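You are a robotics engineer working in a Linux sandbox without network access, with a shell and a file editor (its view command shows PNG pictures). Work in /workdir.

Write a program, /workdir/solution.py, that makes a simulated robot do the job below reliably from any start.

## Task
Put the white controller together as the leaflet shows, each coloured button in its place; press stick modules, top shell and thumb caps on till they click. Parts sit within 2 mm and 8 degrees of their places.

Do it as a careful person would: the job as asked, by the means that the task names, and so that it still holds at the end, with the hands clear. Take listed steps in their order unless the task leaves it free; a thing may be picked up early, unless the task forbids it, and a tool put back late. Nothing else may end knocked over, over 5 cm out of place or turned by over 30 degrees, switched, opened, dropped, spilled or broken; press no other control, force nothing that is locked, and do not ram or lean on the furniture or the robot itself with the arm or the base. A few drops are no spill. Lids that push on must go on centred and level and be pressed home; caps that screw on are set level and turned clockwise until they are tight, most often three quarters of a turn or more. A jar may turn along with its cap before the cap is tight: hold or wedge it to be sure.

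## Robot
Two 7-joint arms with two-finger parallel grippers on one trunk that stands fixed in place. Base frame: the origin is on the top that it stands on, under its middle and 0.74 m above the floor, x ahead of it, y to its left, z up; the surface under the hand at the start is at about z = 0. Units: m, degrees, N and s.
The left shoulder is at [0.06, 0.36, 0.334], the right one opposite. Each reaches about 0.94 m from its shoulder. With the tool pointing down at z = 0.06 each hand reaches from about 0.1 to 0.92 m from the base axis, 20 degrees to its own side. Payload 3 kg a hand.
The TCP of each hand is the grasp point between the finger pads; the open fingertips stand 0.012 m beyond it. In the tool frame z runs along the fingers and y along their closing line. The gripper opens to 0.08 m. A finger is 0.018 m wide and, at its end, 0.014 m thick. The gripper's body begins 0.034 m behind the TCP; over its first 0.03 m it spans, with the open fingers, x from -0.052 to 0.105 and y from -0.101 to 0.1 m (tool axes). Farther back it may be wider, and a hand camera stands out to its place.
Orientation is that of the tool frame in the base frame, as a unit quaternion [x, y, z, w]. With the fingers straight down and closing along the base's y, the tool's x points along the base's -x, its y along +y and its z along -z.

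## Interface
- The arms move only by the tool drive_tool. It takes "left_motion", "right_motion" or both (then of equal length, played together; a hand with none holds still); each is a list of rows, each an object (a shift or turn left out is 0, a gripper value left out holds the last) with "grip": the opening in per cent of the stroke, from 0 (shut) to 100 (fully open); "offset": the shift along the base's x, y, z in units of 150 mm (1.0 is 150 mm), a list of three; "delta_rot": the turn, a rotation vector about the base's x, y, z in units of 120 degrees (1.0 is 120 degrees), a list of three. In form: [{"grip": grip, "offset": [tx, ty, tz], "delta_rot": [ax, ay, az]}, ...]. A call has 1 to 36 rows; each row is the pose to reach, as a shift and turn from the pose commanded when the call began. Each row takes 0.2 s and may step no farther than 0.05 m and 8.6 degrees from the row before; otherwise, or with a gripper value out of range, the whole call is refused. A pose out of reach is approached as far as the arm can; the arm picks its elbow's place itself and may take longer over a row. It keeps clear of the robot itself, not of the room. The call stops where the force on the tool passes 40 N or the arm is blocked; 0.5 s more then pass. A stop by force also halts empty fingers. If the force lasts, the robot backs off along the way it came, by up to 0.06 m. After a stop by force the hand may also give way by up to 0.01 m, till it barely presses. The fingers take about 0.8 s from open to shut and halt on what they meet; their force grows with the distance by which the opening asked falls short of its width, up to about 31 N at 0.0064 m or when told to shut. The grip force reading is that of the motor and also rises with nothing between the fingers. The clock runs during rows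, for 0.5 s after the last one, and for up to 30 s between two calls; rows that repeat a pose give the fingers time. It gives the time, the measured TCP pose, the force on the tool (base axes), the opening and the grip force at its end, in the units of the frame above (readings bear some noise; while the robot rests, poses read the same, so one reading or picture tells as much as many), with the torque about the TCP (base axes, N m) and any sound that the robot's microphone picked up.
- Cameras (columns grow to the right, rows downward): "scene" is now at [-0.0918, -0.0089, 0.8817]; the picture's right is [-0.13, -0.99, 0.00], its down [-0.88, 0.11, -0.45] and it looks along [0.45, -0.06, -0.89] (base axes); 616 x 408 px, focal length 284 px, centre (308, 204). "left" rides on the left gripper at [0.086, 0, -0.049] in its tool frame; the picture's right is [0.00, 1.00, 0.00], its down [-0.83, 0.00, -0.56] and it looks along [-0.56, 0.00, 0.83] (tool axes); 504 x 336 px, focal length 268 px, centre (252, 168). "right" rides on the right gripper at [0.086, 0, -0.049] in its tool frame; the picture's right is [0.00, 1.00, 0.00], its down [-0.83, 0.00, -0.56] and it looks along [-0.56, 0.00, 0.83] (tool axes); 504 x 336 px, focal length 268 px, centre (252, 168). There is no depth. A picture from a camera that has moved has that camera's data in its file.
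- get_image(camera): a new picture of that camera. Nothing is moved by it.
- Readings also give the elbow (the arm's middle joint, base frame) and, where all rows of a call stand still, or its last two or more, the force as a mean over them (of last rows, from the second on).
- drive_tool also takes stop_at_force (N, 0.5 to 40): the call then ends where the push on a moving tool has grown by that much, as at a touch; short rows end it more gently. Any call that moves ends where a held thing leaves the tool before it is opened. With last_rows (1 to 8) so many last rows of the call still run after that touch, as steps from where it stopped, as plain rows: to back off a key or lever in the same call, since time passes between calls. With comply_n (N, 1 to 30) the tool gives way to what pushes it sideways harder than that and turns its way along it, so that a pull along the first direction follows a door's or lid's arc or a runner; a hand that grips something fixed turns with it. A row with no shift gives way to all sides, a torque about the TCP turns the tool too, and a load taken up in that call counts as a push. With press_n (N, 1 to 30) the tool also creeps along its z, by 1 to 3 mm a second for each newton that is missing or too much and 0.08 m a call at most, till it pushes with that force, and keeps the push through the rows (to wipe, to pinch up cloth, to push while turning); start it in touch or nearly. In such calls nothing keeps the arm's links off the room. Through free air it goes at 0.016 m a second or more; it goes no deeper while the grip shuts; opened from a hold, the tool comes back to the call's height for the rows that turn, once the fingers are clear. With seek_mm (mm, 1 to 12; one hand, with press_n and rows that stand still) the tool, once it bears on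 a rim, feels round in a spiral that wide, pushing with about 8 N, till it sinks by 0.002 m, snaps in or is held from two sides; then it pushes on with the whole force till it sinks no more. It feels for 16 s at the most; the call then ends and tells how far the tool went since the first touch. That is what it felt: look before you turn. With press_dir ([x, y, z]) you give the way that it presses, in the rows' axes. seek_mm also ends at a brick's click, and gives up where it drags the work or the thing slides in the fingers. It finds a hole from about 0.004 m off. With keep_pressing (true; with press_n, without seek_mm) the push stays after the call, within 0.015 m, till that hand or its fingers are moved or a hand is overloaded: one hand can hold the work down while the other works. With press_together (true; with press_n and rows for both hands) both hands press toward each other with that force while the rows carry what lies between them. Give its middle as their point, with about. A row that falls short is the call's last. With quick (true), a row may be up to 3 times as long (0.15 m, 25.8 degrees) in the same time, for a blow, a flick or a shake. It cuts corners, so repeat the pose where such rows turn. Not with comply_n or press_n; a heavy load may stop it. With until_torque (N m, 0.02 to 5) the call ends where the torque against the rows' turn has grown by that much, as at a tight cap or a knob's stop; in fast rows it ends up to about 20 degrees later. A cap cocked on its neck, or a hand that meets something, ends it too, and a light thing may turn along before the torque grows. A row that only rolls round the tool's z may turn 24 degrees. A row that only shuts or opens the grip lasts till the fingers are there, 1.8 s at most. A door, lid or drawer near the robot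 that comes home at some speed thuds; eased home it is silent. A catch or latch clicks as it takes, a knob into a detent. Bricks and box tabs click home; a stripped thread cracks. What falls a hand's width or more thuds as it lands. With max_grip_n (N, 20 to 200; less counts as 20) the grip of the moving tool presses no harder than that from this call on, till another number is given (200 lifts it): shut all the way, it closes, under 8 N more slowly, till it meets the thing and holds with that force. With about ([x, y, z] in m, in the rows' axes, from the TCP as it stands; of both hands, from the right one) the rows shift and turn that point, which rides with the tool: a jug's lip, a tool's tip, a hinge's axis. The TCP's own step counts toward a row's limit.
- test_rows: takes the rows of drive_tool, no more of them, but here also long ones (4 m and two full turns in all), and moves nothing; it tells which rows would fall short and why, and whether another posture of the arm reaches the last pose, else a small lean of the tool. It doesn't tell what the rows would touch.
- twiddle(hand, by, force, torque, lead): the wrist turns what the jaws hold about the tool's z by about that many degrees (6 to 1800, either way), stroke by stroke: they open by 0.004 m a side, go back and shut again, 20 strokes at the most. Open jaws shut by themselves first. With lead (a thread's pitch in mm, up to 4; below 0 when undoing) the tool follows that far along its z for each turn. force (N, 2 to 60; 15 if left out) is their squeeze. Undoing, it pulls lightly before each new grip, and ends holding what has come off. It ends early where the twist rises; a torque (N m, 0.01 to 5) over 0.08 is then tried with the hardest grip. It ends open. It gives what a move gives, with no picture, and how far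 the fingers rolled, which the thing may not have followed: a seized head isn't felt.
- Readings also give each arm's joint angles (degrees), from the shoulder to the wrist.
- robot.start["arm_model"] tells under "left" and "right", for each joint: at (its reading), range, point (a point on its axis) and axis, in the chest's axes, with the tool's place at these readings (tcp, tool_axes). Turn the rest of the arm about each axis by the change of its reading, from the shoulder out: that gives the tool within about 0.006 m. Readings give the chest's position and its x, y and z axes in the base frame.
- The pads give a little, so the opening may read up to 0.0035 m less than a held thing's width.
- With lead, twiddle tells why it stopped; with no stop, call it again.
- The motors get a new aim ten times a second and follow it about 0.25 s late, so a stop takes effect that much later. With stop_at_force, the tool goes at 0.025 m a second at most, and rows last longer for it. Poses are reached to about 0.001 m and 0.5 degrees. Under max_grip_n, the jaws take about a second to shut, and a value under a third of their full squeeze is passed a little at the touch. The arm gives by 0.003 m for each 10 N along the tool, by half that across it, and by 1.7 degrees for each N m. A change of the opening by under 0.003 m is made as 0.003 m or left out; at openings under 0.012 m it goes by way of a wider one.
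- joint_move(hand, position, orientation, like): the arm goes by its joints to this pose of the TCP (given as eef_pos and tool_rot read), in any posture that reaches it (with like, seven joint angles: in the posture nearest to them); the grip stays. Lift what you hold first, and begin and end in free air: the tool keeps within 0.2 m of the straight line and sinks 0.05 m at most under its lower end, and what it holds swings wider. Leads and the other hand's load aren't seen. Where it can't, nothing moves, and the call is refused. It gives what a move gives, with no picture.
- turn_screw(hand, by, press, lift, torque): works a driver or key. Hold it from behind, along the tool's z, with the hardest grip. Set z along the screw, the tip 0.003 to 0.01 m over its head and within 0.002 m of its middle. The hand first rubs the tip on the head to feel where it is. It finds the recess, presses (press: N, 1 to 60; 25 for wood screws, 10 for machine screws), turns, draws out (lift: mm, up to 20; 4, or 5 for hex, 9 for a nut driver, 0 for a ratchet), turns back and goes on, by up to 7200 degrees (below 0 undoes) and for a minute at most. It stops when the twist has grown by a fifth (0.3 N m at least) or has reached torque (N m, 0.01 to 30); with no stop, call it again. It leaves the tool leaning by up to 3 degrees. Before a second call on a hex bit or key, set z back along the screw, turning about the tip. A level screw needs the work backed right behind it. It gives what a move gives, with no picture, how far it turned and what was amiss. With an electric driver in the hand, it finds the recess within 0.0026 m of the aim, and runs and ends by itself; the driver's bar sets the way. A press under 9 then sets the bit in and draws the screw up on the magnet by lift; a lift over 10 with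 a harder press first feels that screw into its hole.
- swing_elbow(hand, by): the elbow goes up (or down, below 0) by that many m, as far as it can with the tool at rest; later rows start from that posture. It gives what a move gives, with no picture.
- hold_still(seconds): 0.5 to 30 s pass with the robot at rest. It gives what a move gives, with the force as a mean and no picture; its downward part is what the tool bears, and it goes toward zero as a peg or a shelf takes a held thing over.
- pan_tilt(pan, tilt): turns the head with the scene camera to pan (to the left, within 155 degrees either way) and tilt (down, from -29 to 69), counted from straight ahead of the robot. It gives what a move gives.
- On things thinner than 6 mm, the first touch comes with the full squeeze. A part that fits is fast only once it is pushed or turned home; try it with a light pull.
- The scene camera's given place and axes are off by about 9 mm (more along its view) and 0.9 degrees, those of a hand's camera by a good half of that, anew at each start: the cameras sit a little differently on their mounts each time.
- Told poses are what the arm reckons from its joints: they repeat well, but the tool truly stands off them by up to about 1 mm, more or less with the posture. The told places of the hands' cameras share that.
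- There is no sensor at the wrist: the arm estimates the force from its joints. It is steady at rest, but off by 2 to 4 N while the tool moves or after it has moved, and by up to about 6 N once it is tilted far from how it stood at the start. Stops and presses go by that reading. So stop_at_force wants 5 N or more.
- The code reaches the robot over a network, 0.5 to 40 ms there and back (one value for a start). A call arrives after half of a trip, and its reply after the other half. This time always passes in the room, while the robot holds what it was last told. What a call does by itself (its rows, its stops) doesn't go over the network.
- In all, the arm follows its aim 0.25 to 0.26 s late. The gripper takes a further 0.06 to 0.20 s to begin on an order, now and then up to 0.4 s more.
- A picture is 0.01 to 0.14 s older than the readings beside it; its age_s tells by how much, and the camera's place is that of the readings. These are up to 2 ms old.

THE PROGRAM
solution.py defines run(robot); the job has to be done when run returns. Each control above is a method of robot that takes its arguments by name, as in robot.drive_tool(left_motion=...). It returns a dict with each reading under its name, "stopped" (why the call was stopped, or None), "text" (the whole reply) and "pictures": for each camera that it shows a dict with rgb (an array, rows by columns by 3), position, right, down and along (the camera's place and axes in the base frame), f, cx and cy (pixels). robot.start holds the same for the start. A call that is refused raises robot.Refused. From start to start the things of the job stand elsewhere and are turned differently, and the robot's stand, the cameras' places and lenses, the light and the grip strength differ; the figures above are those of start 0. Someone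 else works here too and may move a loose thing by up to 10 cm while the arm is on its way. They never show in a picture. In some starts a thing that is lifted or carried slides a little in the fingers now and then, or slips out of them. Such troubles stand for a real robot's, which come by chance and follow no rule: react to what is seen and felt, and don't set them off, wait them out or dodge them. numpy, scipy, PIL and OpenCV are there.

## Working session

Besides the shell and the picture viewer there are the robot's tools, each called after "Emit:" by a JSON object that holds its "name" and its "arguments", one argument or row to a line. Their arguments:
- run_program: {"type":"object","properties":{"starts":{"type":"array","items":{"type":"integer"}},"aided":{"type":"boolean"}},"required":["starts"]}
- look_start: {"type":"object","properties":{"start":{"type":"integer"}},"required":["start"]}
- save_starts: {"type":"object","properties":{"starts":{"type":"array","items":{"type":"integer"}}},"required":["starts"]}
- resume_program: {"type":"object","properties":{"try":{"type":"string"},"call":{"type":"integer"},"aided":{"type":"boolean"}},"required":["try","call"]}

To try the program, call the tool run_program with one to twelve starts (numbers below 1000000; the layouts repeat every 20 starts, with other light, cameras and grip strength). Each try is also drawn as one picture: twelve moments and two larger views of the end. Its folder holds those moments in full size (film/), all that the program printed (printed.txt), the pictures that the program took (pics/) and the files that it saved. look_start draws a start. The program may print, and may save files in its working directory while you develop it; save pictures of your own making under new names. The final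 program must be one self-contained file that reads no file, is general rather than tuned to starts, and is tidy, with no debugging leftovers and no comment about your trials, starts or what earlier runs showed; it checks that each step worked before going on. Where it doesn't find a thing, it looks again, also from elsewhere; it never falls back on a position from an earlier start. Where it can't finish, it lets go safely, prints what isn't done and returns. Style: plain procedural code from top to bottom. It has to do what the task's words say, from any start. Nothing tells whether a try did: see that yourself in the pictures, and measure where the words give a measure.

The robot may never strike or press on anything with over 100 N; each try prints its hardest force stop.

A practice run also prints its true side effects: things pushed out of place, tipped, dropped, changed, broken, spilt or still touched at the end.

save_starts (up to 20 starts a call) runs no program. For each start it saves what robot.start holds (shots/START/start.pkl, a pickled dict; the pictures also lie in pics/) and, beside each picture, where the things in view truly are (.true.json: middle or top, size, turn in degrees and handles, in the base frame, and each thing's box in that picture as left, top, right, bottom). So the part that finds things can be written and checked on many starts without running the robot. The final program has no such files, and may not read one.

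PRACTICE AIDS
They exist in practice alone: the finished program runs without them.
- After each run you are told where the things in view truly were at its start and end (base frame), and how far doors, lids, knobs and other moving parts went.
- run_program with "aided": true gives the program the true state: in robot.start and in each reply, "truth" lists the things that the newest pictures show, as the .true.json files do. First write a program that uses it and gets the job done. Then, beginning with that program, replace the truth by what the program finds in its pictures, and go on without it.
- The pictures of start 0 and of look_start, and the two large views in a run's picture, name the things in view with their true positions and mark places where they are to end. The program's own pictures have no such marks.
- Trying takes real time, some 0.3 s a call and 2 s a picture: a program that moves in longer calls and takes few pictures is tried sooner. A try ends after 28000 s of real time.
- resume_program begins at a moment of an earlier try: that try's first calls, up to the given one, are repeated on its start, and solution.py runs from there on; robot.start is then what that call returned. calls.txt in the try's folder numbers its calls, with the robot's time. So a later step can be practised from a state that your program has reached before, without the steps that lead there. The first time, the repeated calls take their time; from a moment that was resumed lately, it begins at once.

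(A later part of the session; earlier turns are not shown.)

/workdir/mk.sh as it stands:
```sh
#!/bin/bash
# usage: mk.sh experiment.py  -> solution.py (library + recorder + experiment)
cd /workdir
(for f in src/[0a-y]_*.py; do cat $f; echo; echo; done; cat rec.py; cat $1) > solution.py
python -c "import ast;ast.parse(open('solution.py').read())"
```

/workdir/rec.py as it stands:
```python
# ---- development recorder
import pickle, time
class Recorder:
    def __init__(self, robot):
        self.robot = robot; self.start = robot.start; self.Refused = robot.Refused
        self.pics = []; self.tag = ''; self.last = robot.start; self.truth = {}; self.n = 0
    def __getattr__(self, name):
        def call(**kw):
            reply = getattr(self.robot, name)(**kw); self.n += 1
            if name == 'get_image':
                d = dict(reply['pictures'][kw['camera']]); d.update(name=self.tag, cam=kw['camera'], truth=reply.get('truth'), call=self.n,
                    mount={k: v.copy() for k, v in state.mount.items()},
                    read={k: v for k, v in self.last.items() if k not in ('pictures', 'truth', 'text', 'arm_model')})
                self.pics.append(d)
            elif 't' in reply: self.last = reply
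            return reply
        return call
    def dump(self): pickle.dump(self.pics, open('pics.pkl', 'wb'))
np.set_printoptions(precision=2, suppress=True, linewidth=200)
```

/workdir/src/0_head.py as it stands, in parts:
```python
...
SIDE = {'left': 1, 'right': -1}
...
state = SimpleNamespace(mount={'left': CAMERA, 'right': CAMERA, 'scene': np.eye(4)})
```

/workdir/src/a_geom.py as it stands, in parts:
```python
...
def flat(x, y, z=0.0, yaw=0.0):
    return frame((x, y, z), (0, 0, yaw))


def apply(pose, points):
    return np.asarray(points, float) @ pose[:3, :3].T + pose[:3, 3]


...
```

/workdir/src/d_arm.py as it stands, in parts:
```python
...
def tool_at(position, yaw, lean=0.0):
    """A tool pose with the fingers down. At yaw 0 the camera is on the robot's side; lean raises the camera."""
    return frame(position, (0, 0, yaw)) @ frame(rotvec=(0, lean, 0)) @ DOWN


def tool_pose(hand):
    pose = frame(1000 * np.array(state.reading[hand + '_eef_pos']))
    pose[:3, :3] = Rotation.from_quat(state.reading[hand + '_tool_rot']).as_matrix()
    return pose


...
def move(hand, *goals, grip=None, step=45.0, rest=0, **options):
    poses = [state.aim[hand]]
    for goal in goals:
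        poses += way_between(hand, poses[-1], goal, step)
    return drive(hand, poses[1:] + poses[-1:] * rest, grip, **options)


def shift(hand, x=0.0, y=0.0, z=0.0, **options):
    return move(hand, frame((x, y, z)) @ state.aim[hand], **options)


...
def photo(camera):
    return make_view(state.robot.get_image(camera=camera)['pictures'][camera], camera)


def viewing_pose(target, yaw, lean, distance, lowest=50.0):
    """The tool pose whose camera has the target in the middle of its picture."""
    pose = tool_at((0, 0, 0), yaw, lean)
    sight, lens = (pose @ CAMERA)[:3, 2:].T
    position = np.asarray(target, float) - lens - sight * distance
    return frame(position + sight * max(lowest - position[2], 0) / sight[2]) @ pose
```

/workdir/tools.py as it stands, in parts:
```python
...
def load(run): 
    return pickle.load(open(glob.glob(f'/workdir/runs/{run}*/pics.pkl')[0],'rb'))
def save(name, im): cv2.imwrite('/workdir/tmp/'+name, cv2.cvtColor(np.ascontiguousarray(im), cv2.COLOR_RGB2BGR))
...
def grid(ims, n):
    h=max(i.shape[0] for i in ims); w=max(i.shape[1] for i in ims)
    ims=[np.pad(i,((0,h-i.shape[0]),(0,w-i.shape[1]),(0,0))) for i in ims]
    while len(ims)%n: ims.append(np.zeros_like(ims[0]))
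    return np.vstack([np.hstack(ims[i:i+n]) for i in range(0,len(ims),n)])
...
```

View /workdir/tmp/leaf.png

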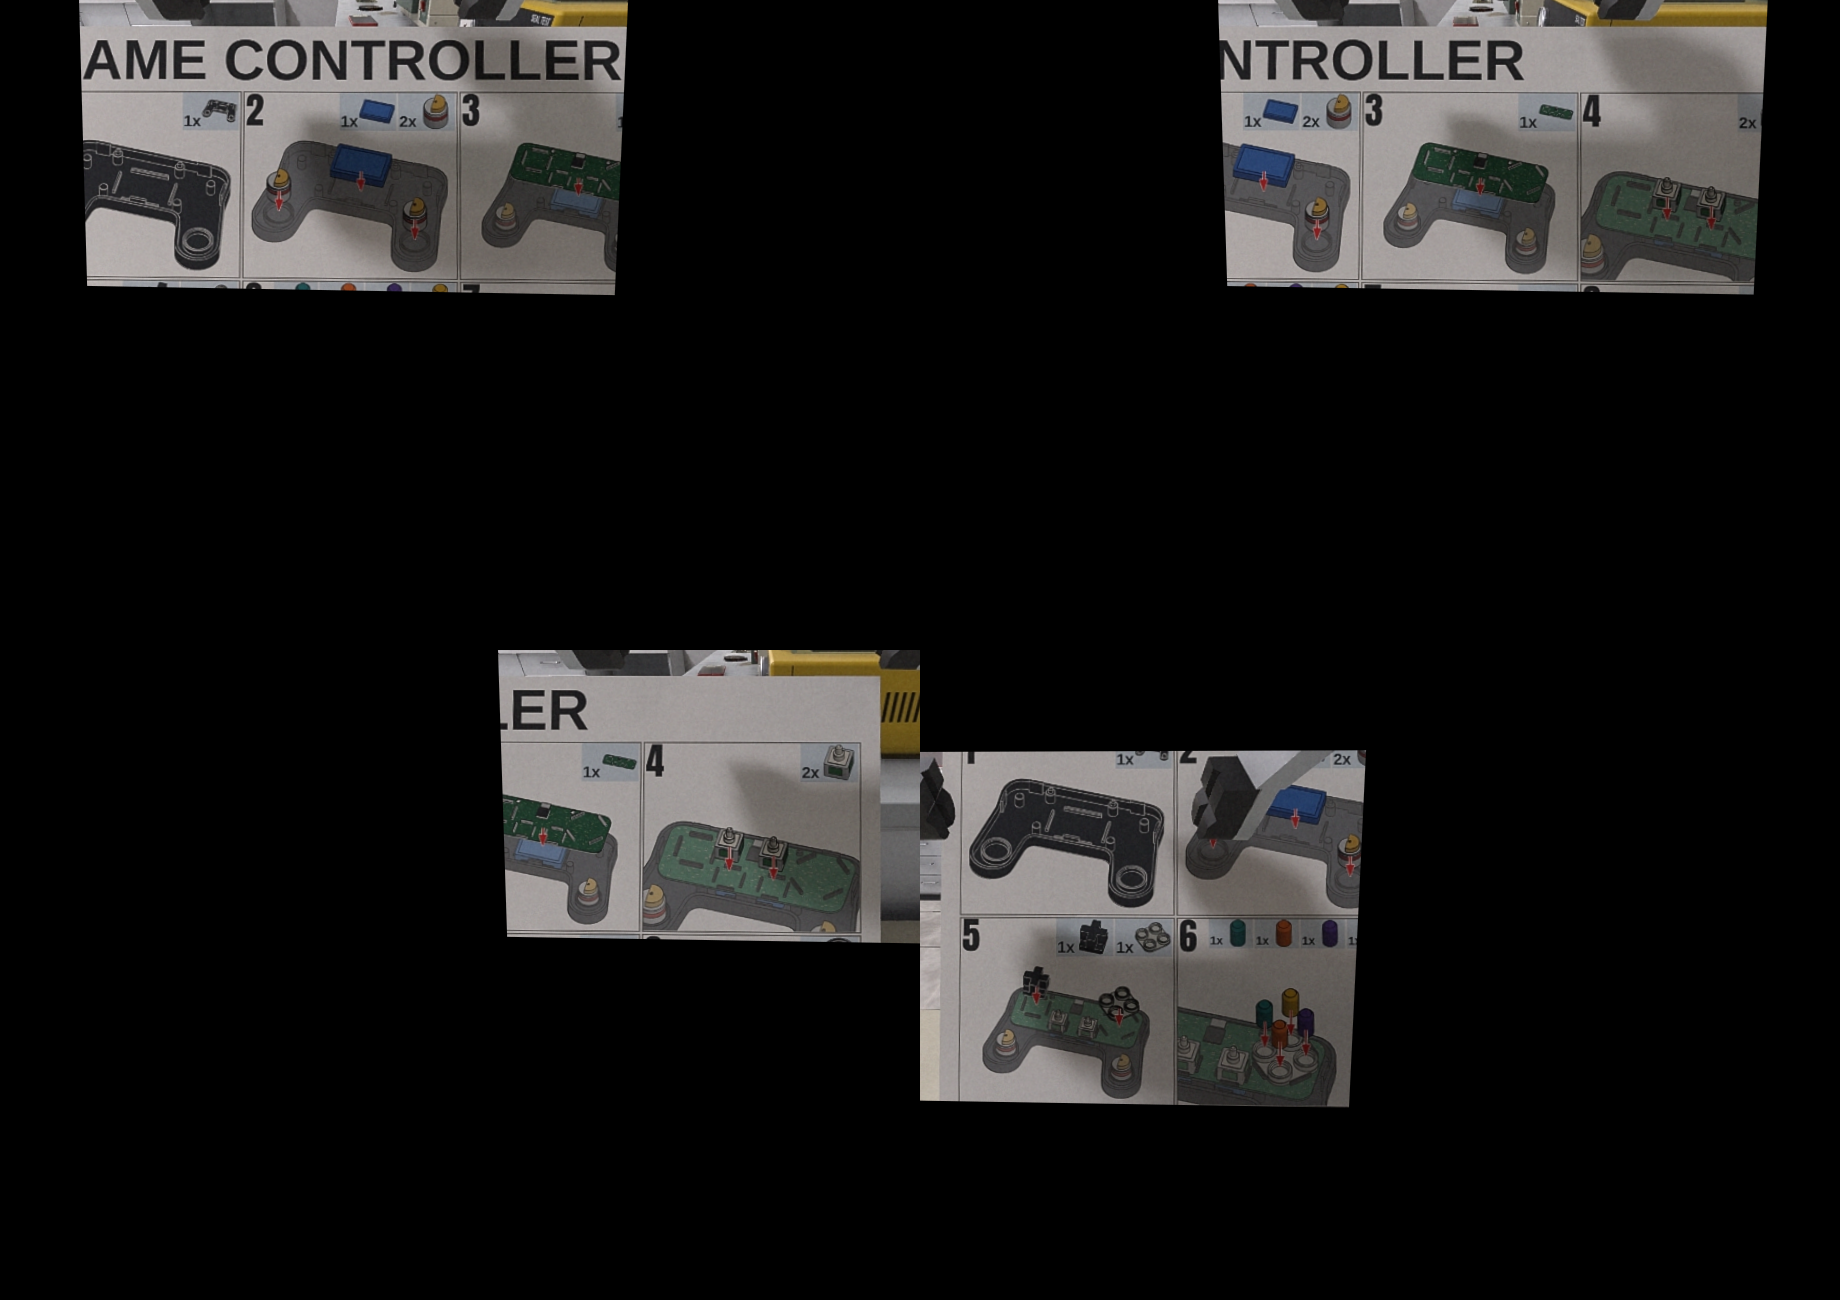

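```bash
cd /workdir && cat > exp/e6.py <<'E'
PARK={'left':tool_at((480,420,400),-45),'right':tool_at((500,-300,420),45)}
def say(h,what):
    r=state.reading
    extra={k:str(v)[:150 if k!='stopped' else 20] for k,v in r.items() if not any(k.startswith(a) for a in ('left_','right_','chest','head','text','pictures','truth','right joints','left joints','stops so','stopped in','t')) and v is not None}
    print('   ',what,tool_pose(h)[:3,3],np.round(r[h+'_joint angles']).astype(int),np.round(1000*np.array(r[h+'_elbow'])),extra)
def look(h,tag,*a,**k):
    ok=move(h,viewing_pose(*a,**k),rest=2); state.robot.tag=tag; say(h,tag); return photo(h)
def run(robot):
    R=state.robot=Recorder(robot); state.reading=robot.start; state.aim={h:tool_pose(h) for h in SIDE}
    try: work()
    finally: R.dump()
def work():
    R=state.robot
    c=1000*np.array([t for t in R.start['truth'] if t['name']=='lower shell'][0]['centre']); base=flat(c[0]+22,c[1],7,-90)
    for h in SIDE: shift(h,z=max(0,330-state.aim[h][2,3]))
    move('left',PARK['left']); say('left','park')
    move('right',tool_at((400,-250,300),60))
    for y in (-320,-190,-60): look('right','survey',(350,y,7),90,30,270)
    for yaw,lean in ((-30,0),(10,30),(90,0),(135,30),(180,0)): look('right','cal',apply(base,(0,-13,8)),yaw,lean,170)
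    move('right',tool_at((400,-100,200),90),PARK['right']); say('right','park')
    move('left',tool_at((400,250,300),-60))
    for y in (210,70): look('left','survey',(350,y,7),-90,30,270)
    for yaw,lean in ((-180,0),(-135,30),(-90,0),(-10,30),(30,0)): look('left','cal',apply(base,(0,-13,8)),yaw,lean,170)
    for yaw in (-25,5): look('left','leaflet',apply(base,(0,255,170)),yaw,-25,400)
    look('left','dots',apply(base,(120,200,50)),-15,-5,220)
    move('left',tool_at((400,100,250),-45),PARK['left']); say('left','park')
E
./mk.sh exp/e6.py
```

```text
(no output)
```

Emit:
{"name": "run_program", "arguments": {
  "starts": [21],
  "aided": true
}}

```text
start 21: the program ran to its end; ended at 60 s after 43 calls; force stops 0; side effects: none; picture: runs/014_start21/film.png
truly, at the start (base frame, m): rumble motor middle [0.411, -0.209, 0.019], turned -135.0 degrees; rumble motor middle [0.469, -0.02, 0.019], turned 50.0 degrees; controller battery middle [0.469, -0.274, 0.011], turned 41.0 degrees; controller board middle [0.273, 0.11, 0.011], turned -90.0 degrees; button pad middle [0.277, -0.406, 0.003], turned -101.0 degrees; yellow button middle [0.46, -0.146, 0.016], turned 144.0 degrees; direction pad middle [0.348, -0.424, 0.009], turned -78.0 degrees; top shell middle [0.397, 0.11, 0.016], turned -90.0 degrees; controller leaflet middle [0.613, -0.098, 0.133], turned -90.0 degrees; seal tester power switch middle [0.855, -0.255, 0.198], turned to -12.0 degrees (shut -12.0, open 12.0); phone middle [0.95, -0.1, 0.145], turned 87.0 degrees; seal tester test button middle [0.9, -0.256, 0.198], slid to -0.0 (shut 0.0, open 0.003); seal tester lid middle [0.95, -0.391, 0.282], turned to -0.0 degrees (shut 0.0, open 100.0); work tray middle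 [0.345, -0.07, 0.008], turned -90.0 degrees; lower shell middle [0.316, -0.07, 0.017], turned -90.0 degrees; seal tester middle [0.95, -0.396, 0.197], turned -180.0 degrees
truly, at the end (base frame, m): rumble motor middle [0.411, -0.209, 0.019], turned -135.0 degrees; rumble motor middle [0.469, -0.02, 0.019], turned 50.0 degrees; controller battery middle [0.469, -0.274, 0.011], turned 41.0 degrees; controller board middle [0.273, 0.11, 0.011], turned -90.0 degrees; button pad middle [0.277, -0.406, 0.003], turned -101.0 degrees; yellow button middle [0.46, -0.146, 0.016], turned 144.0 degrees; purple button middle [0.388, -0.112, 0.016], turned -20.0 degrees; orange button middle [0.413, -0.042, 0.016], turned 1.0 degrees; teal button middle [0.47, 0.082, 0.016], turned 21.0 degrees; direction pad middle [0.348, -0.424, 0.009], turned -78.0 degrees; stick module middle [0.309, -0.183, 0.015], turned 36.0 degrees; top shell middle [0.397, 0.11, 0.016], turned -90.0 degrees; controller leaflet middle [0.613, -0.098, 0.133], turned -90.0 degrees
truly, parts that move: seal tester power switch turns from -12 (shut) to 12 (open) degrees: -12 at the start, -12 to -12 on the way, -12 at the end; seal tester test button slides from 0 (shut) to 3 (open) mm: -0 at the start, -0 to -0 on the way, -0 at the end; seal tester lid turns from 0 (shut) to 100 (open) degrees: -0 at the start, -0 to -0 on the way, -0 at the end
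    park [479.7 419.9 399.6] [ 12 -26 -18 134  -8  71 -46] [  1. 399. 653.] {}
    survey [ 349.6 -289.6  190.7] [ 13 -22  15 165 -26  54 -45] [  10. -350.  657.] {}
    survey [ 349.5 -159.7  191.2] [ 20  -9  24 150 -20  61 -33] [  73. -319.  658.] {}
    survey [349.8 -29.6 190.7] [ 26   9  30 130 -22  70 -21] [ 149. -272.  636.] {}
    cal [317.  -65.3 106.3] [ 24   2  24 158  -3  20  81] [ 127. -293.  646.] {}
    cal [361.9 -64.   99. ] [ 14  19  25 133   8  56  24] [ 219. -285.  609.] {}
    cal [324.6 -79.3 106.4] [ 11   2  35 159  -3  20 -41] [ 128. -299.  648.] {}
    cal [298.2 -43.6  99.2] [ 24  11  36 148 -52  46 -30] [ 153. -265.  632.] {}
    cal [334.6 -70.2 106.4] [   2    5   43  156   -9   20 -127] [ 144. -301.  644.] {}
    park [ 500.  -300.9  420.3] [-24 -24  27 127  11  74 -47] [  20. -301.  653.] {}
    survey [349.6 179.4 190.6] [ 30 -10  12 152 -23  60 -33] [ 71. 334. 659.] {}
    survey [349.5  39.6 190.4] [ 36   6  19 132 -20  69 -23] [136. 272. 639.] {}
    cal [334.2 -70.1 107. ] [  26   19   29  135  -19   30 -109] [196. 248. 609.] {}
    cal [299.  -96.5  99.8] [ 58  24  12 123 -41  55 -36] [154. 179. 589.] {}
    cal [325.6 -60.8 106.5] [ 41  16  16 138  -9  27 -26] [167. 237. 617.] {}
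    cal [361.7 -76.6  99.3] [ 40  30  10 113  16  62  29] [224. 202. 568.] {}
    cal [316.5 -75.1 106.3] [ 61  16  -1 136   1  28  88] [142. 216. 615.] {}
    leaflet [371.1  32.9 373.7] [ 58 -30  -9 149 -24  40  40] [ 26. 440. 649.] {}
    leaflet [348.9 -92.3 373.2] [ 56  -8   7 125 -27  56  82] [ 72. 324. 658.] {}
    dots [ 490.8 -177.7  186. ] [46 32  7 97 -9 48 43] [217. 185. 560.] {}
    park [480.  419.9 400.3] [ 16 -26 -21 133  -9  72 -45] [  2. 408. 652.] {}
```

```bash
cd /workdir && cat runs/014*/printed.txt; cat > t1.py <<'E'
from dev import *
P=load('014')
save('o.png',grid([p['rgb'][::-1,::-1] for p in P if p['name']!='cal'],3))
E
python t1.py
```

```text
    park [479.7 419.9 399.6] [ 12 -26 -18 134  -8  71 -46] [  1. 399. 653.] {}
    survey [ 349.6 -289.6  190.7] [ 13 -22  15 165 -26  54 -45] [  10. -350.  657.] {}
    survey [ 349.5 -159.7  191.2] [ 20  -9  24 150 -20  61 -33] [  73. -319.  658.] {}
    survey [349.8 -29.6 190.7] [ 26   9  30 130 -22  70 -21] [ 149. -272.  636.] {}
    cal [317.  -65.3 106.3] [ 24   2  24 158  -3  20  81] [ 127. -293.  646.] {}
    cal [361.9 -64.   99. ] [ 14  19  25 133   8  56  24] [ 219. -285.  609.] {}
    cal [324.6 -79.3 106.4] [ 11   2  35 159  -3  20 -41] [ 128. -299.  648.] {}
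    cal [298.2 -43.6  99.2] [ 24  11  36 148 -52  46 -30] [ 153. -265.  632.] {}
    cal [334.6 -70.2 106.4] [   2    5   43  156   -9   20 -127] [ 144. -301.  644.] {}
    park [ 500.  -300.9  420.3] [-24 -24  27 127  11  74 -47] [  20. -301.  653.] {}
    survey [349.6 179.4 190.6] [ 30 -10  12 152 -23  60 -33] [ 71. 334. 659.] {}
    survey [349.5  39.6 190.4] [ 36   6  19 132 -20  69 -23] [136. 272. 639.] {}
    cal [334.2 -70.1 107. ] [  26   19   29  135  -19   30 -109] [196. 248. 609.] {}
    cal [299.  -96.5  99.8] [ 58  24  12 123 -41  55 -36] [154. 179. 589.] {}
    cal [325.6 -60.8 106.5] [ 41  16  16 138  -9  27 -26] [167. 237. 617.] {}
    cal [361.7 -76.6  99.3] [ 40  30  10 113  16  62  29] [224. 202. 568.] {}
    cal [316.5 -75.1 106.3] [ 61  16  -1 136   1  28  88] [142. 216. 615.] {}
    leaflet [371.1  32.9 373.7] [ 58 -30  -9 149 -24  40  40] [ 26. 440. 649.] {}
    leaflet [348.9 -92.3 373.2] [ 56  -8   7 125 -27  56  82] [ 72. 324. 658.] {}
    dots [ 490.8 -177.7  186. ] [46 32  7 97 -9 48 43] [217. 185. 560.] {}
    park [480.  419.9 400.3] [ 16 -26 -21 133  -9  72 -45] [  2. 408. 652.] {}
```

View /workdir/tmp/o.png

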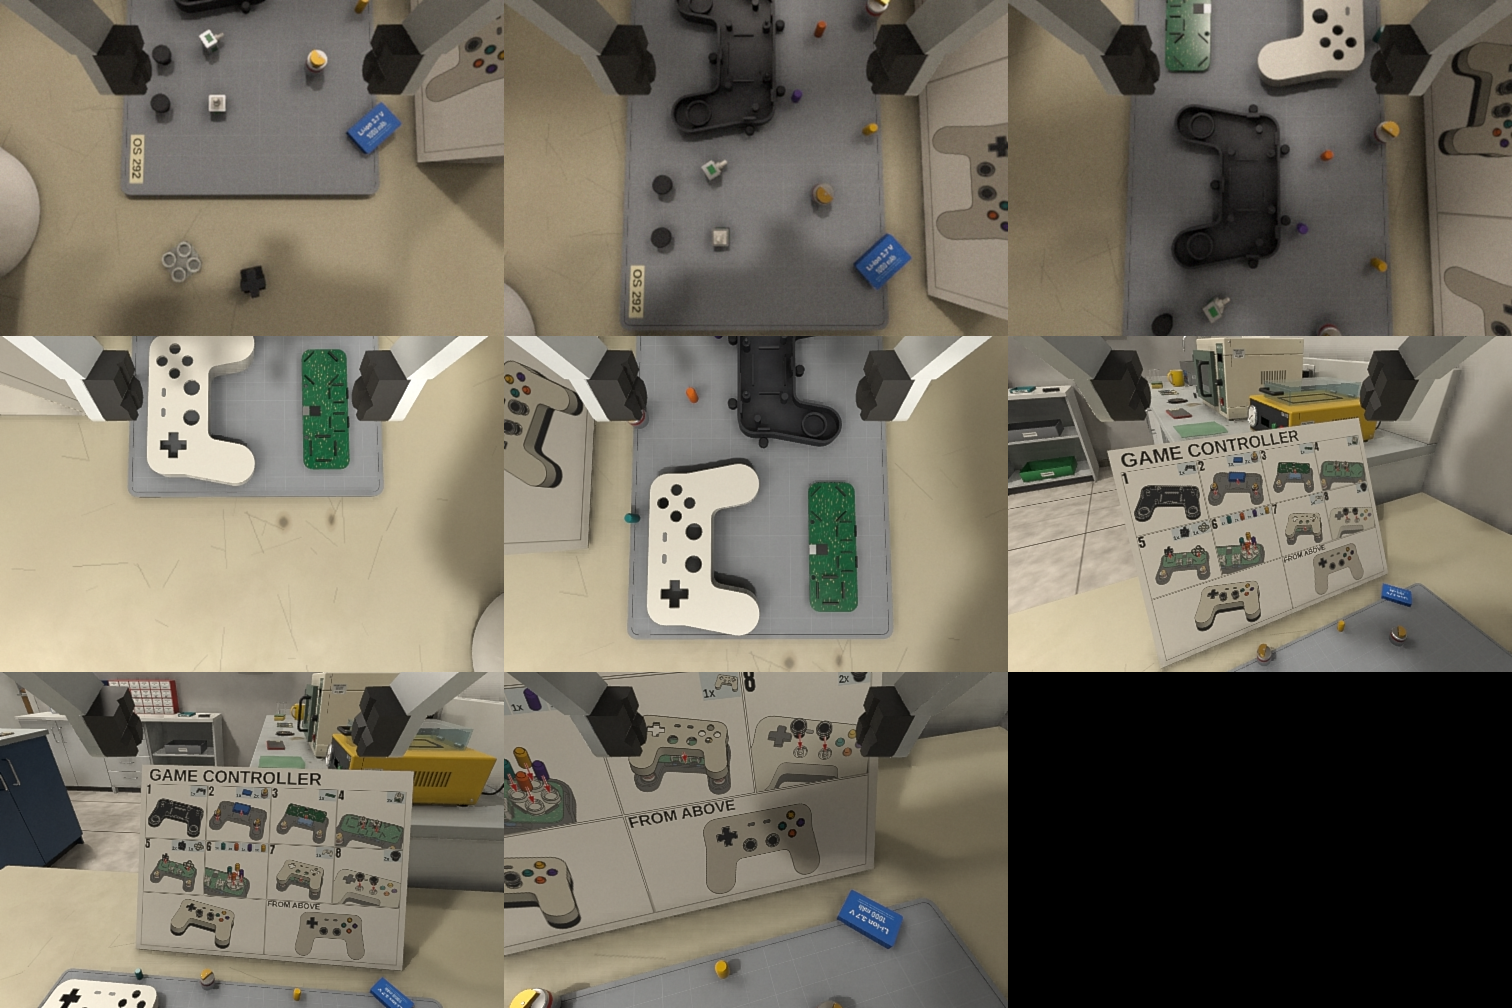

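Emit:
{"name": "run_program", "arguments": {
  "starts": [20,22,23,24,26,27,31,33,35,36,38,39],
  "aided": true
}}

```text
start 20: the program ran to its end; ended at 59 s after 43 calls; force stops 0; side effects: none; picture: runs/015_start20/film.png
truly, at the start (base frame, m): rumble motor middle [0.468, 0.047, 0.019], turned 63.0 degrees; controller battery middle [0.454, -0.05, 0.011], turned -166.0 degrees; controller board middle [0.272, 0.227, 0.011], turned 129.0 degrees; button pad middle [0.482, -0.224, 0.009], turned -94.0 degrees; orange button middle [0.456, -0.118, 0.016], turned -124.0 degrees; direction pad middle [0.196, -0.236, 0.009], turned -86.0 degrees; top shell middle [0.397, 0.21, 0.016], turned -90.0 degrees; controller leaflet middle [0.614, 0.053, 0.133], turned -87.0 degrees; work tray middle [0.345, 0.03, 0.008], turned -90.0 degrees; lower shell middle [0.316, 0.03, 0.017], turned -90.0 degrees; seal tester lid middle [0.95, -0.291, 0.282], turned to -0.0 degrees (shut 0.0, open 100.0)
truly, at the end (base frame, m): rumble motor middle [0.468, 0.047, 0.019], turned 63.0 degrees; rumble motor middle [0.399, -0.095, 0.019], turned -166.0 degrees; controller battery middle [0.454, -0.05, 0.011], turned -166.0 degrees; controller board middle [0.272, 0.227, 0.011], turned 129.0 degrees; button pad middle [0.482, -0.224, 0.009], turned -94.0 degrees; yellow button middle [0.397, 0.1, 0.016], turned -143.0 degrees; purple button middle [0.388, 0.034, 0.016], turned 165.0 degrees; orange button middle [0.456, -0.118, 0.016], turned -124.0 degrees; teal button middle [0.403, 0.069, 0.016], turned -32.0 degrees; direction pad middle [0.196, -0.236, 0.009], turned -86.0 degrees; stick module middle [0.323, -0.181, 0.015], turned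 -135.0 degrees; stick module middle [0.3, -0.138, 0.015], turned -66.0 degrees; top shell middle [0.397, 0.21, 0.016], turned -90.0 degrees; thumb cap middle [0.31, 0.135, 0.014], turned 81.0 degrees; thumb cap middle [0.257, -0.15, 0.014], turned -90.0 degrees
truly, parts that move: seal tester lid turns from 0 (shut) to 100 (open) degrees: -0 at the start, -0 to -0 on the way, -0 at the end
    park [479.7 420.2 399.5] [  4 -25 -10 134  -5  70 -50] [  3. 379. 655.] {}
    survey [ 350.1 -290.   191.4] [ 20 -22   6 164 -30  56 -43] [  19. -365.  658.] {}
    survey [ 349.8 -159.5  190.2] [ 28  -8  16 150 -22  62 -32] [  80. -324.  658.] {}
    survey [349.9 -29.7 190.9] [ 34   8  22 130 -20  70 -22] [ 143. -268.  636.] {}
    cal [316.6  34.3 106.7] [ 41  12  15 143  -8  26  92] [ 156. -249.  626.] {}
    cal [362.   35.9  99.2] [ 22  28  25 120   7  59  33] [ 245. -246.  578.] {}
    cal [325.   20.4 107.1] [ 19  13  34 144 -17  26 -23] [ 177. -271.  626.] {}
    cal [298.8  56.8  99.3] [ 38  22  30 130 -49  55 -30] [ 181. -214.  600.] {}
    cal [334.9  29.8 107.1] [   6   18   45  141  -28   28 -106] [ 208. -285.  616.] {}
    park [ 500.2 -300.7  420.3] [-20 -23  24 128  10  74 -46] [  20. -309.  654.] {}
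    survey [349.9 179.5 190.9] [ 20 -11  22 152 -21  60 -35] [ 63. 326. 659.] {}
    survey [349.7  39.7 190.7] [ 26   7  29 132 -21  69 -22] [142. 276. 639.] {}
    cal [334.8  29.4 106.4] [  15    9   34  150  -12   23 -121] [160. 287. 636.] {}
    cal [298.3   3.   99.3] [ 40  14  23 141 -48  48 -32] [153. 238. 622.] {}
    cal [325.4  39.3 106.9] [ 25   6  24 153  -7  22 -35] [143. 284. 641.] {}
    cal [362.2  23.6  99.6] [ 26  21  16 128  12  58  24] [217. 256. 601.] {}
    cal [316.8  25.  107. ] [ 41   6  11 152  -3  22  85] [136. 274. 640.] {}
    leaflet [371.1 133.8 373.3] [ 42 -45  -5 160 -14  41  21] [-57. 475. 616.] {}
    leaflet [348.9   9.1 373.8] [ 32 -26  23 142 -15  50  67] [-18. 371. 651.] {}
    dots [490.5 -77.3 185.8] [ 27  21  20 116 -14  41  41] [212. 251. 602.] {}
    park [479.3 420.3 400.3] [  4 -24 -11 133  -5  71 -49] [  4. 380. 655.] {}

start 22: the program ran to its end; ended at 59 s after 43 calls; force stops 0; side effects: none; picture: runs/015_start22/film.png
truly, at the start (base frame, m): rumble motor middle [0.45, -0.109, 0.019], turned -173.0 degrees; rumble motor middle [0.44, -0.036, 0.019], turned -70.0 degrees; controller battery middle [0.373, -0.112, 0.011], turned -90.0 degrees; controller board middle [0.273, 0.21, 0.011], turned -90.0 degrees; button pad middle [0.487, -0.226, 0.007], turned 36.0 degrees; teal button middle [0.483, -0.092, 0.009], turned 76.0 degrees; direction pad middle [0.417, -0.295, 0.009], turned 23.0 degrees; stick module middle [0.313, -0.1, 0.018], turned -90.0 degrees; stick module middle [0.313, -0.15, 0.018], turned -90.0 degrees; top shell middle [0.398, 0.21, 0.016], turned -90.0 degrees; thumb cap middle [0.257, -0.1, 0.014], turned -90.0 degrees; thumb cap middle [0.257, -0.15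, 0.014], turned -90.0 degrees; controller leaflet middle [0.609, 0.046, 0.133], turned -90.0 degrees; work tray middle [0.345, 0.03, 0.008], turned -90.0 degrees; lower shell middle [0.316, 0.03, 0.017], turned -90.0 degrees; seal tester lid middle [0.95, -0.291, 0.282], turned to -0.0 degrees (shut 0.0, open 100.0)
truly, at the end (base frame, m): rumble motor middle [0.45, -0.109, 0.019], turned -173.0 degrees; rumble motor middle [0.44, -0.036, 0.019], turned -70.0 degrees; controller battery middle [0.373, -0.112, 0.011], turned -90.0 degrees; controller board middle [0.273, 0.21, 0.011], turned -90.0 degrees; button pad middle [0.487, -0.226, 0.007], turned 36.0 degrees; yellow button middle [0.453, 0.049, 0.016], turned -23.0 degrees; purple button middle [0.392, -0.07, 0.016], turned -150.0 degrees; orange button middle [0.487, 0.105, 0.009], turned 52.0 degrees; teal button middle [0.483, -0.092, 0.009], turned 76.0 degrees; direction pad middle [0.417, -0.295, 0.009], turned 23.0 degrees; stick module middle [0.313, -0.1, 0.018], turned -90.0 degrees; stick module middle [0.313, -0.15, 0.018], turned -90.0 degrees; top shell middle [0.398, 0.21, 0.016], turned -90.0 degrees; thumb cap middle [0.257, -0.1, 0.014], turned -90.0 degrees; thumb cap middle [0.257, -0.15, 0.014], turned -90.0 degrees
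truly, parts that move: seal tester lid turns from 0 (shut) to 100 (open) degrees: -0 at the start, -0 to -0 on the way, -0 at the end
    park [479.1 420.9 399.8] [  3 -25 -10 134  -4  71 -50] [  3. 377. 655.] {}
    survey [ 350.2 -290.   191.2] [ 16 -22  12 164 -28  54 -44] [  13. -356.  657.] {}
    survey [ 350.2 -159.3  191.3] [ 23  -8  21 150 -21  61 -33] [  76. -321.  658.] {}
    survey [350.2 -29.8 190.9] [ 28   8  27 130 -21  70 -22] [ 147. -270.  636.] {}
    cal [316.5  34.8 107. ] [ 36  13  19 143 -10  26  94] [ 160. -252.  626.] {}
    cal [362.   36.1  99.3] [ 18  29  29 120   5  59  34] [ 252. -253.  576.] {}
    cal [324.2  20.3 106.2] [ 14  14  38 144 -20  26 -20] [ 184. -276.  624.] {}
    cal [298.3  56.5  99.6] [ 34  23  34 130 -51  57 -29] [ 189. -217.  598.] {}
    cal [334.6  30.2 106.9] [   1   21   50  140  -33   30 -102] [ 220. -295.  611.] {}
    park [ 500.  -299.9  420.5] [-29 -25  31 127  13  75 -48] [  20. -289.  650.] {}
    survey [349.5 179.5 190.5] [ 19 -11  23 152 -21  60 -35] [ 63. 325. 659.] {}
    survey [350.1  39.7 190.9] [ 25   7  30 131 -22  69 -22] [143. 276. 639.] {}
    cal [334.7  29.7 106.1] [  14    9   34  150  -12   23 -121] [161. 288. 636.] {}
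    cal [298.9   3.5  99.4] [ 40  14  24 141 -49  48 -32] [154. 240. 623.] {}
    cal [325.3  40.  106.7] [ 24   6  25 154  -7  21 -34] [143. 285. 641.] {}
    cal [362.2  23.4  99.3] [ 26  21  17 128  11  58  25] [218. 256. 600.] {}
    cal [316.6  24.8 106.6] [ 40   6  11 152  -4  22  85] [136. 273. 640.] {}
    leaflet [370.9 133.3 373.4] [ 42 -45  -4 160 -13  41  21] [-58. 474. 617.] {}
    leaflet [349.1   8.7 373.7] [ 33 -26  22 142 -15  50  68] [-15. 372. 652.] {}
    dots [491.1 -77.4 185.8] [ 28  21  19 116 -14  41  41] [211. 250. 602.] {}
    park [480.2 420.5 399.8] [  3 -24 -10 133  -4  71 -50] [  4. 377. 655.] {}

start 23: the program ran to its end; ended at 61 s after 43 calls; force stops 0; side effects: none; picture: runs/015_start23/film.png
truly, at the start (base frame, m): rumble motor middle [0.401, 0.06, 0.019], turned 18.0 degrees; controller battery middle [0.39, -0.149, 0.011], turned 25.0 degrees; controller board middle [0.295, 0.221, 0.011], turned -78.0 degrees; button pad middle [0.281, -0.248, 0.008], turned -35.0 degrees; direction pad middle [0.457, -0.272, 0.009], turned 82.0 degrees; top shell middle [0.398, 0.21, 0.016], turned -90.0 degrees; controller leaflet middle [0.599, 0.065, 0.133], turned -92.0 degrees; seal tester lid middle [0.95, -0.291, 0.282], turned to -0.0 degrees (shut 0.0, open 100.0); seal tester middle [0.95, -0.296, 0.197], turned -180.0 degrees; phone middle [0.95, 0.0, 0.145], turned 87.0 degrees; work tray middle [0.345, 0.03, 0.008], turned -90.0 degrees; lower shell middle [0.316, 0.03, 0.017], turned -90.0 degrees
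truly, at the end (base frame, m): rumble motor middle [0.454, 0.008, 0.019], turned -156.0 degrees; rumble motor middle [0.401, 0.06, 0.019], turned 18.0 degrees; controller battery middle [0.39, -0.149, 0.011], turned 25.0 degrees; controller board middle [0.295, 0.221, 0.011], turned -78.0 degrees; button pad middle [0.281, -0.248, 0.008], turned -35.0 degrees; yellow button middle [0.413, 0.025, 0.016], turned 77.0 degrees; purple button middle [0.434, -0.042, 0.016], turned 35.0 degrees; orange button middle [0.385, 0.012, 0.016], turned -95.0 degrees; teal button middle [0.463, 0.084, 0.016], turned 140.0 degrees; direction pad middle [0.457, -0.272, 0.009], turned 82.0 degrees; stick module middle [0.325, -0.088, 0.015], turned 0.0 degrees; stick module middle [0.313, -0.15, 0.018], turned -90.0 degrees; top shell middle [0.398, 0.21, 0.016], turned -90.0 degrees; thumb cap middle [0.257, -0.1, 0.014], turned -90.0 degrees; thumb cap middle [0.262, -0.135, 0.014], turned -117.0 degrees
truly, parts that move: seal tester lid turns from 0 (shut) to 100 (open) degrees: -0 at the start, -0 to -0 on the way, -0 at the end
    park [480.4 419.4 400. ] [  1 -24  -8 133  -4  71 -50] [  6. 373. 656.] {}
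    survey [ 349.6 -289.9  191. ] [ 14 -22  13 165 -27  54 -45] [  11. -353.  657.] {}
    survey [ 349.9 -159.6  190.7] [ 22  -9  23 150 -21  61 -33] [  74. -320.  658.] {}
    survey [350.3 -29.6 190.1] [ 27   9  28 130 -22  70 -21] [ 148. -271.  635.] {}
    cal [316.8  34.8 106.6] [ 35  13  20 143 -10  26  94] [ 162. -253.  625.] {}
    cal [361.3  36.7  98.8] [ 18  29  30 119   4  59  35] [ 255. -255.  574.] {}
    cal [324.4  20.  107. ] [ 13  14  40 144 -21  26 -20] [ 186. -278.  624.] {}
    cal [298.4  56.6  99.3] [ 33  23  35 130 -51  57 -29] [ 192. -218.  597.] {}
    cal [334.4  30.3 107.3] [  -1   22   52  140  -34   31 -101] [ 224. -298.  609.] {}
    park [ 500.1 -300.8  420.8] [-32 -26  34 127  14  75 -50] [  21. -282.  649.] {}
    survey [350.3 180.  191.1] [ 18 -11  25 153 -21  60 -35] [ 61. 324. 659.] {}
    survey [349.9  40.1 190.5] [ 23   7  32 132 -22  69 -22] [143. 277. 639.] {}
    cal [334.2  30.5 106.6] [  12    9   36  151  -13   23 -120] [161. 289. 637.] {}
    cal [298.4   3.8  99.3] [ 38  14  25 141 -49  48 -31] [155. 241. 623.] {}
    cal [325.4  39.8 107. ] [ 23   6  26 153  -7  22 -34] [144. 285. 641.] {}
    cal [362.2  23.8  99.6] [ 24  21  18 128  11  58  25] [220. 259. 600.] {}
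    cal [316.9  24.9 106.7] [ 39   6  13 152  -3  22  85] [137. 274. 640.] {}
    leaflet [371.4 132.8 373.6] [ 41 -44  -3 160 -12  41  20] [-59. 469. 618.] {}
    leaflet [348.9   8.6 373.6] [ 30 -27  25 142 -14  50  67] [-22. 368. 650.] {}
    dots [490.8 -77.2 186.1] [ 25  21  22 116 -15  41  41] [215. 254. 601.] {}
    park [480.1 419.5 400.3] [  0 -24  -7 133  -3  71 -51] [  5. 371. 656.] {}

start 24: the program ran to its end; ended at 59 s after 43 calls; force stops 0; side effects: none; picture: runs/015_start24/film.png
truly, at the start (base frame, m): rumble motor middle [0.499, -0.018, 0.01], turned -98.0 degrees; controller battery middle [0.393, -0.096, 0.011], turned -36.0 degrees; controller board middle [0.259, 0.149, 0.011], turned -3.0 degrees; button pad middle [0.362, -0.225, 0.01], turned 29.0 degrees; orange button middle [0.486, 0.233, 0.009], turned -161.0 degrees; direction pad middle [0.485, -0.192, 0.013], turned 178.0 degrees; top shell middle [0.397, 0.21, 0.016], turned -90.0 degrees; controller leaflet middle [0.608, 0.016, 0.133], turned -90.0 degrees; seal tester lid middle [0.95, -0.291, 0.282], turned to -0.0 degrees (shut 0.0, open 100.0); work tray middle [0.345, 0.03, 0.008], turned -90.0 degrees; lower shell middle [0.316, 0.03, 0.017], turned -90.0 degrees; seal tester middle [0.95, -0.296, 0.197], turned -180.0 degrees
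truly, at the end (base frame, m): rumble motor middle [0.499, -0.018, 0.01], turned -98.0 degrees; rumble motor middle [0.439, -0.007, 0.019], turned -162.0 degrees; controller battery middle [0.393, -0.096, 0.011], turned -36.0 degrees; controller board middle [0.259, 0.149, 0.011], turned -3.0 degrees; button pad middle [0.362, -0.225, 0.01], turned 29.0 degrees; yellow button middle [0.399, -0.04, 0.016], turned -65.0 degrees; purple button middle [0.339, -0.138, 0.016], turned 109.0 degrees; orange button middle [0.486, 0.233, 0.009], turned -161.0 degrees; teal button middle [0.43, 0.085, 0.016], turned 170.0 degrees; direction pad middle [0.485, -0.192, 0.013], turned 178.0 degrees; stick module middle [0.319, -0.076, 0.015], turned -169.0 degrees; stick module middle [0.313, -0.15, 0.018], turned -90.0 degrees; top shell middle [0.397, 0.21, 0.016], turned -90.0 degrees; thumb cap middle [0.271, -0.115, 0.014], turned 77.0 degrees; thumb cap middle [0.278, -0.176, 0.014], turned 88.0 degrees
truly, parts that move: seal tester lid turns from 0 (shut) to 100 (open) degrees: -0 at the start, -0 to -0 on the way, -0 at the end
    park [479.6 419.6 400.3] [  7 -25 -13 133  -6  71 -49] [  3. 385. 655.] {}
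    survey [ 350.2 -290.   191.2] [ 14 -22  13 165 -27  54 -45] [  11. -353.  657.] {}
    survey [ 349.9 -160.2  190.5] [ 21  -9  23 150 -21  61 -33] [  74. -320.  658.] {}
    survey [349.5 -29.6 191.2] [ 27   8  29 130 -22  70 -21] [ 147. -271.  636.] {}
    cal [316.5  34.2 106.3] [ 35  13  20 143 -10  26  95] [ 162. -253.  625.] {}
    cal [362.6  36.1  99.2] [ 17  29  31 120   4  59  35] [ 255. -256.  575.] {}
    cal [324.8  19.9 106.8] [ 12  14  40 144 -21  26 -20] [ 186. -278.  624.] {}
    cal [298.2  55.8  99.3] [ 33  23  35 130 -51  57 -29] [ 191. -219.  598.] {}
    cal [334.9  29.9 106.6] [  -1   22   52  140  -35   31 -100] [ 225. -298.  609.] {}
    park [ 499.6 -300.4  420.6] [-32 -26  34 127  15  75 -50] [  19. -279.  648.] {}
    survey [350.2 179.6 190.6] [ 23 -10  20 152 -22  60 -34] [ 67. 327. 659.] {}
    survey [349.6  39.1 190.5] [ 29   7  26 131 -21  70 -22] [142. 274. 638.] {}
    cal [334.6  30.1 106.7] [  17    8   31  151  -11   23 -122] [157. 286. 637.] {}
    cal [298.7   3.4  99.2] [ 42  14  21 141 -48  48 -32] [150. 237. 623.] {}
    cal [325.   39.5 107.1] [ 27   6  22 153  -6  22 -36] [141. 283. 641.] {}
    cal [361.6  23.4  99.2] [ 28  21  14 128  12  58  24] [215. 253. 601.] {}
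    cal [316.4  25.  106.8] [ 43   6   9 152  -3  22  85] [135. 273. 640.] {}
    leaflet [370.5 133.5 373.4] [ 44 -45  -6 160 -16  41  23] [-53. 480. 616.] {}
    leaflet [349.2   8.5 373.6] [ 36 -26  20 142 -17  51  70] [ -9. 376. 653.] {}
    dots [490.6 -77.8 185.8] [ 31  20  16 116 -12  40  39] [207. 246. 602.] {}
    park [480.4 419.8 399.7] [  8 -25 -14 133  -6  71 -48] [  4. 387. 655.] {}

start 26: the program ran to its end; ended at 59 s after 43 calls; force stops 0; side effects: none; picture: runs/015_start26/film.png
truly, at the start (base frame, m): rumble motor middle [0.426, 0.088, 0.019], turned 107.0 degrees; rumble motor middle [0.504, -0.016, 0.01], turned -94.0 degrees; controller battery middle [0.373, -0.112, 0.011], turned -90.0 degrees; controller board middle [0.273, 0.21, 0.011], turned -90.0 degrees; button pad middle [0.223, -0.289, 0.003], turned -150.0 degrees; yellow button middle [0.489, 0.229, 0.009], turned -21.0 degrees; purple button middle [0.467, -0.07, 0.016], turned -123.0 degrees; teal button middle [0.464, -0.126, 0.016], turned -141.0 degrees; direction pad middle [0.163, -0.251, 0.009], turned 176.0 degrees; top shell middle [0.397, 0.21, 0.016], turned -90.0 degrees; controller leaflet middle [0.616, -0.013, 0.133], turned -91.0 degrees; work tray middle [0.345, 0.03, 0.008], turned -90.0 degrees; lower shell middle [0.316, 0.03, 0.017], turned -90.0 degrees; seal tester lid middle [0.95, -0.291, 0.282], turned to -0.0 degrees (shut 0.0, open 100.0); seal tester middle [0.95, -0.296, 0.197], turned -180.0 degrees
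truly, at the end (base frame, m): rumble motor middle [0.426, 0.088, 0.019], turned 107.0 degrees; rumble motor middle [0.504, -0.016, 0.01], turned -94.0 degrees; controller battery middle [0.373, -0.112, 0.011], turned -90.0 degrees; controller board middle [0.273, 0.21, 0.011], turned -90.0 degrees; button pad middle [0.223, -0.289, 0.003], turned -150.0 degrees; yellow button middle [0.489, 0.229, 0.009], turned -21.0 degrees; purple button middle [0.467, -0.07, 0.016], turned -123.0 degrees; orange button middle [0.379, -0.158, 0.016], turned 93.0 degrees; teal button middle [0.464, -0.126, 0.016], turned -141.0 degrees; direction pad middle [0.163, -0.251, 0.009], turned 176.0 degrees; stick module middle [0.324, -0.077, 0.015], turned -150.0 degrees; stick module middle [0.294, -0.164, 0.015], turned -120.0 degrees; top shell middle [0.397, 0.21, 0.016], turned -90.0 degrees; thumb cap middle [0.257, -0.1, 0.014], turned -90.0 degrees; thumb cap middle [0.257, -0.15, 0.014], turned -90.0 degrees
truly, parts that move: seal tester lid turns from 0 (shut) to 100 (open) degrees: -0 at the start, -0 to -0 on the way, -0 at the end
    park [480.  419.7 400. ] [  6 -25 -12 133  -5  71 -49] [  4. 382. 655.] {}
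    survey [ 349.7 -289.9  190.6] [ 17 -22  10 165 -28  54 -44] [  14. -359.  657.] {}
    survey [ 349.8 -159.5  191. ] [ 24  -8  20 150 -21  61 -32] [  77. -322.  658.] {}
    survey [349.7 -29.8 190.9] [ 30   8  26 130 -21  70 -22] [ 145. -270.  636.] {}
    cal [317.   34.5 106.5] [ 38  12  18 143  -9  26  93] [ 159. -251.  625.] {}
    cal [361.7  36.   99.2] [ 20  29  28 120   6  59  34] [ 250. -251.  576.] {}
    cal [324.4  20.1 106.9] [ 16  14  37 144 -19  26 -21] [ 182. -275.  625.] {}
    cal [298.4  56.7  98.9] [ 35  23  33 130 -50  57 -30] [ 187. -216.  598.] {}
    cal [334.7  29.5 107.1] [   3   20   48  141  -31   29 -103] [ 214. -290.  614.] {}
    park [ 500.  -301.1  419.8] [-26 -24  29 127  12  74 -48] [  20. -296.  652.] {}
    survey [350.3 179.3 190.5] [ 22 -11  21 152 -22  60 -34] [ 65. 327. 659.] {}
    survey [350.1  39.6 190.5] [ 28   7  27 131 -21  70 -22] [142. 275. 638.] {}
    cal [334.9  30.2 106.8] [  16    8   32  151  -12   23 -122] [158. 286. 637.] {}
    cal [298.9   3.3  99.4] [ 41  14  22 141 -48  48 -32] [152. 238. 623.] {}
    cal [325.5  39.2 106. ] [ 26   6  23 153  -6  21 -35] [143. 283. 641.] {}
    cal [362.3  22.9  99. ] [ 28  21  15 128  12  58  24] [217. 254. 600.] {}
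    cal [317.   24.8 106.8] [ 42   6  10 152  -3  22  85] [136. 273. 640.] {}
    leaflet [371.6 133.8 373.5] [ 43 -45  -6 160 -14  41  22] [-53. 478. 617.] {}
    leaflet [349.3   8.4 373.6] [ 34 -26  22 142 -16  50  68] [-14. 373. 652.] {}
    dots [491.1 -77.1 185.7] [ 28  21  18 116 -14  41  40] [210. 249. 602.] {}
    park [480.7 420.  400.6] [  6 -24 -12 133  -5  71 -48] [  4. 384. 655.] {}

start 27: the program ran to its end; ended at 59 s after 43 calls; force stops 0; side effects: none; picture: runs/015_start27/film.png
truly, at the start (base frame, m): rumble motor middle [0.435, -0.156, 0.019], turned -4.0 degrees; rumble motor middle [0.486, -0.135, 0.012], turned 176.0 degrees; controller battery middle [0.373, -0.112, 0.011], turned -90.0 degrees; controller board middle [0.267, 0.191, 0.011], turned 52.0 degrees; button pad middle [0.399, -0.208, 0.01], turned -157.0 degrees; orange button middle [0.486, -0.049, 0.009], turned 24.0 degrees; direction pad middle [0.308, -0.251, 0.013], turned 114.0 degrees; top shell middle [0.398, 0.21, 0.016], turned -90.0 degrees; controller leaflet middle [0.615, -0.006, 0.133], turned -88.0 degrees; seal tester power switch middle [0.855, -0.156, 0.198], turned to -12.0 degrees (shut -12.0, open 12.0); work tray middle [0.345, 0.03, 0.008], turned -90.0 degrees; seal tester lid middle [0.95, -0.291, 0.282], turned to -0.0 degrees (shut 0.0, open 100.0); lower shell middle [0.316, 0.03, 0.017], turned -90.0 degrees
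truly, at the end (base frame, m): rumble motor middle [0.435, -0.156, 0.019], turned -4.0 degrees; rumble motor middle [0.486, -0.135, 0.012], turned 176.0 degrees; controller battery middle [0.373, -0.112, 0.011], turned -90.0 degrees; controller board middle [0.267, 0.191, 0.011], turned 52.0 degrees; button pad middle [0.399, -0.208, 0.01], turned -157.0 degrees; yellow button middle [0.399, 0.059, 0.016], turned -146.0 degrees; purple button middle [0.392, -0.005, 0.016], turned 102.0 degrees; orange button middle [0.486, -0.049, 0.009], turned 24.0 degrees; teal button middle [0.395, -0.05, 0.016], turned -56.0 degrees; direction pad middle [0.308, -0.251, 0.013], turned 114.0 degrees; stick module middle [0.313, -0.1, 0.018], turned -90.0 degrees; stick module middle [0.313, -0.15, 0.018], turned -90.0 degrees; top shell middle [0.398, 0.21, 0.016], turned -90.0 degrees; thumb cap middle [0.271, -0.106, 0.014], turned -177.0 degrees; thumb cap middle [0.257, -0.15, 0.014], turned -90.0 degrees
truly, parts that move: seal tester power switch turns from -12 (shut) to 12 (open) degrees: -12 at the start, -12 to -12 on the way, -12 at the end; seal tester lid turns from 0 (shut) to 100 (open) degrees: -0 at the start, -0 to -0 on the way, -0 at the end
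    park [479.4 420.3 400. ] [  4 -25 -11 134  -4  71 -49] [  3. 379. 655.] {}
    survey [ 349.7 -289.6  190.7] [ 18 -22   9 164 -29  55 -43] [  16. -361.  658.] {}
    survey [ 349.8 -159.5  190.3] [ 26  -8  18 150 -22  61 -32] [  78. -322.  658.] {}
    survey [349.4 -29.5 191. ] [ 31   8  24 130 -21  70 -22] [ 144. -269.  636.] {}
    cal [316.1  34.8 106.1] [ 39  12  17 143  -8  25  93] [ 158. -250.  626.] {}
    cal [362.4  36.7  98.9] [ 21  28  27 120   6  59  33] [ 248. -249.  577.] {}
    cal [324.2  20.3 106.1] [ 17  14  36 144 -19  26 -22] [ 181. -273.  625.] {}
    cal [298.5  56.7  99.1] [ 36  23  32 130 -50  57 -30] [ 185. -214.  598.] {}
    cal [334.5  29.9 107.2] [   4   19   47  141  -29   29 -104] [ 211. -288.  614.] {}
    park [ 499.8 -299.9  420. ] [-23 -24  26 127  11  74 -46] [  20. -303.  653.] {}
    survey [349.9 179.8 190.6] [ 20 -11  22 152 -21  60 -35] [ 64. 326. 659.] {}
    survey [349.7  39.9 190.4] [ 26   7  29 131 -21  69 -22] [142. 276. 639.] {}
    cal [334.8  30.5 106.2] [  14    8   34  151  -12   23 -121] [160. 287. 636.] {}
    cal [298.7   3.3  99.2] [ 40  14  23 141 -48  48 -32] [153. 239. 623.] {}
    cal [325.2  40.3 106.5] [ 25   6  24 153  -7  21 -35] [143. 285. 641.] {}
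    cal [362.2  23.7  98.8] [ 26  21  16 128  12  58  24] [219. 256. 600.] {}
    cal [317.2  25.  105.8] [ 41   6  11 152  -3  22  85] [137. 273. 639.] {}
    leaflet [370.9 134.1 374. ] [ 42 -45  -5 160 -13  41  21] [-56. 475. 617.] {}
    leaflet [349.1   8.4 373.3] [ 32 -26  23 142 -15  50  68] [-18. 371. 651.] {}
    dots [490.6 -77.1 185.6] [ 27  21  20 116 -14  41  41] [212. 251. 602.] {}
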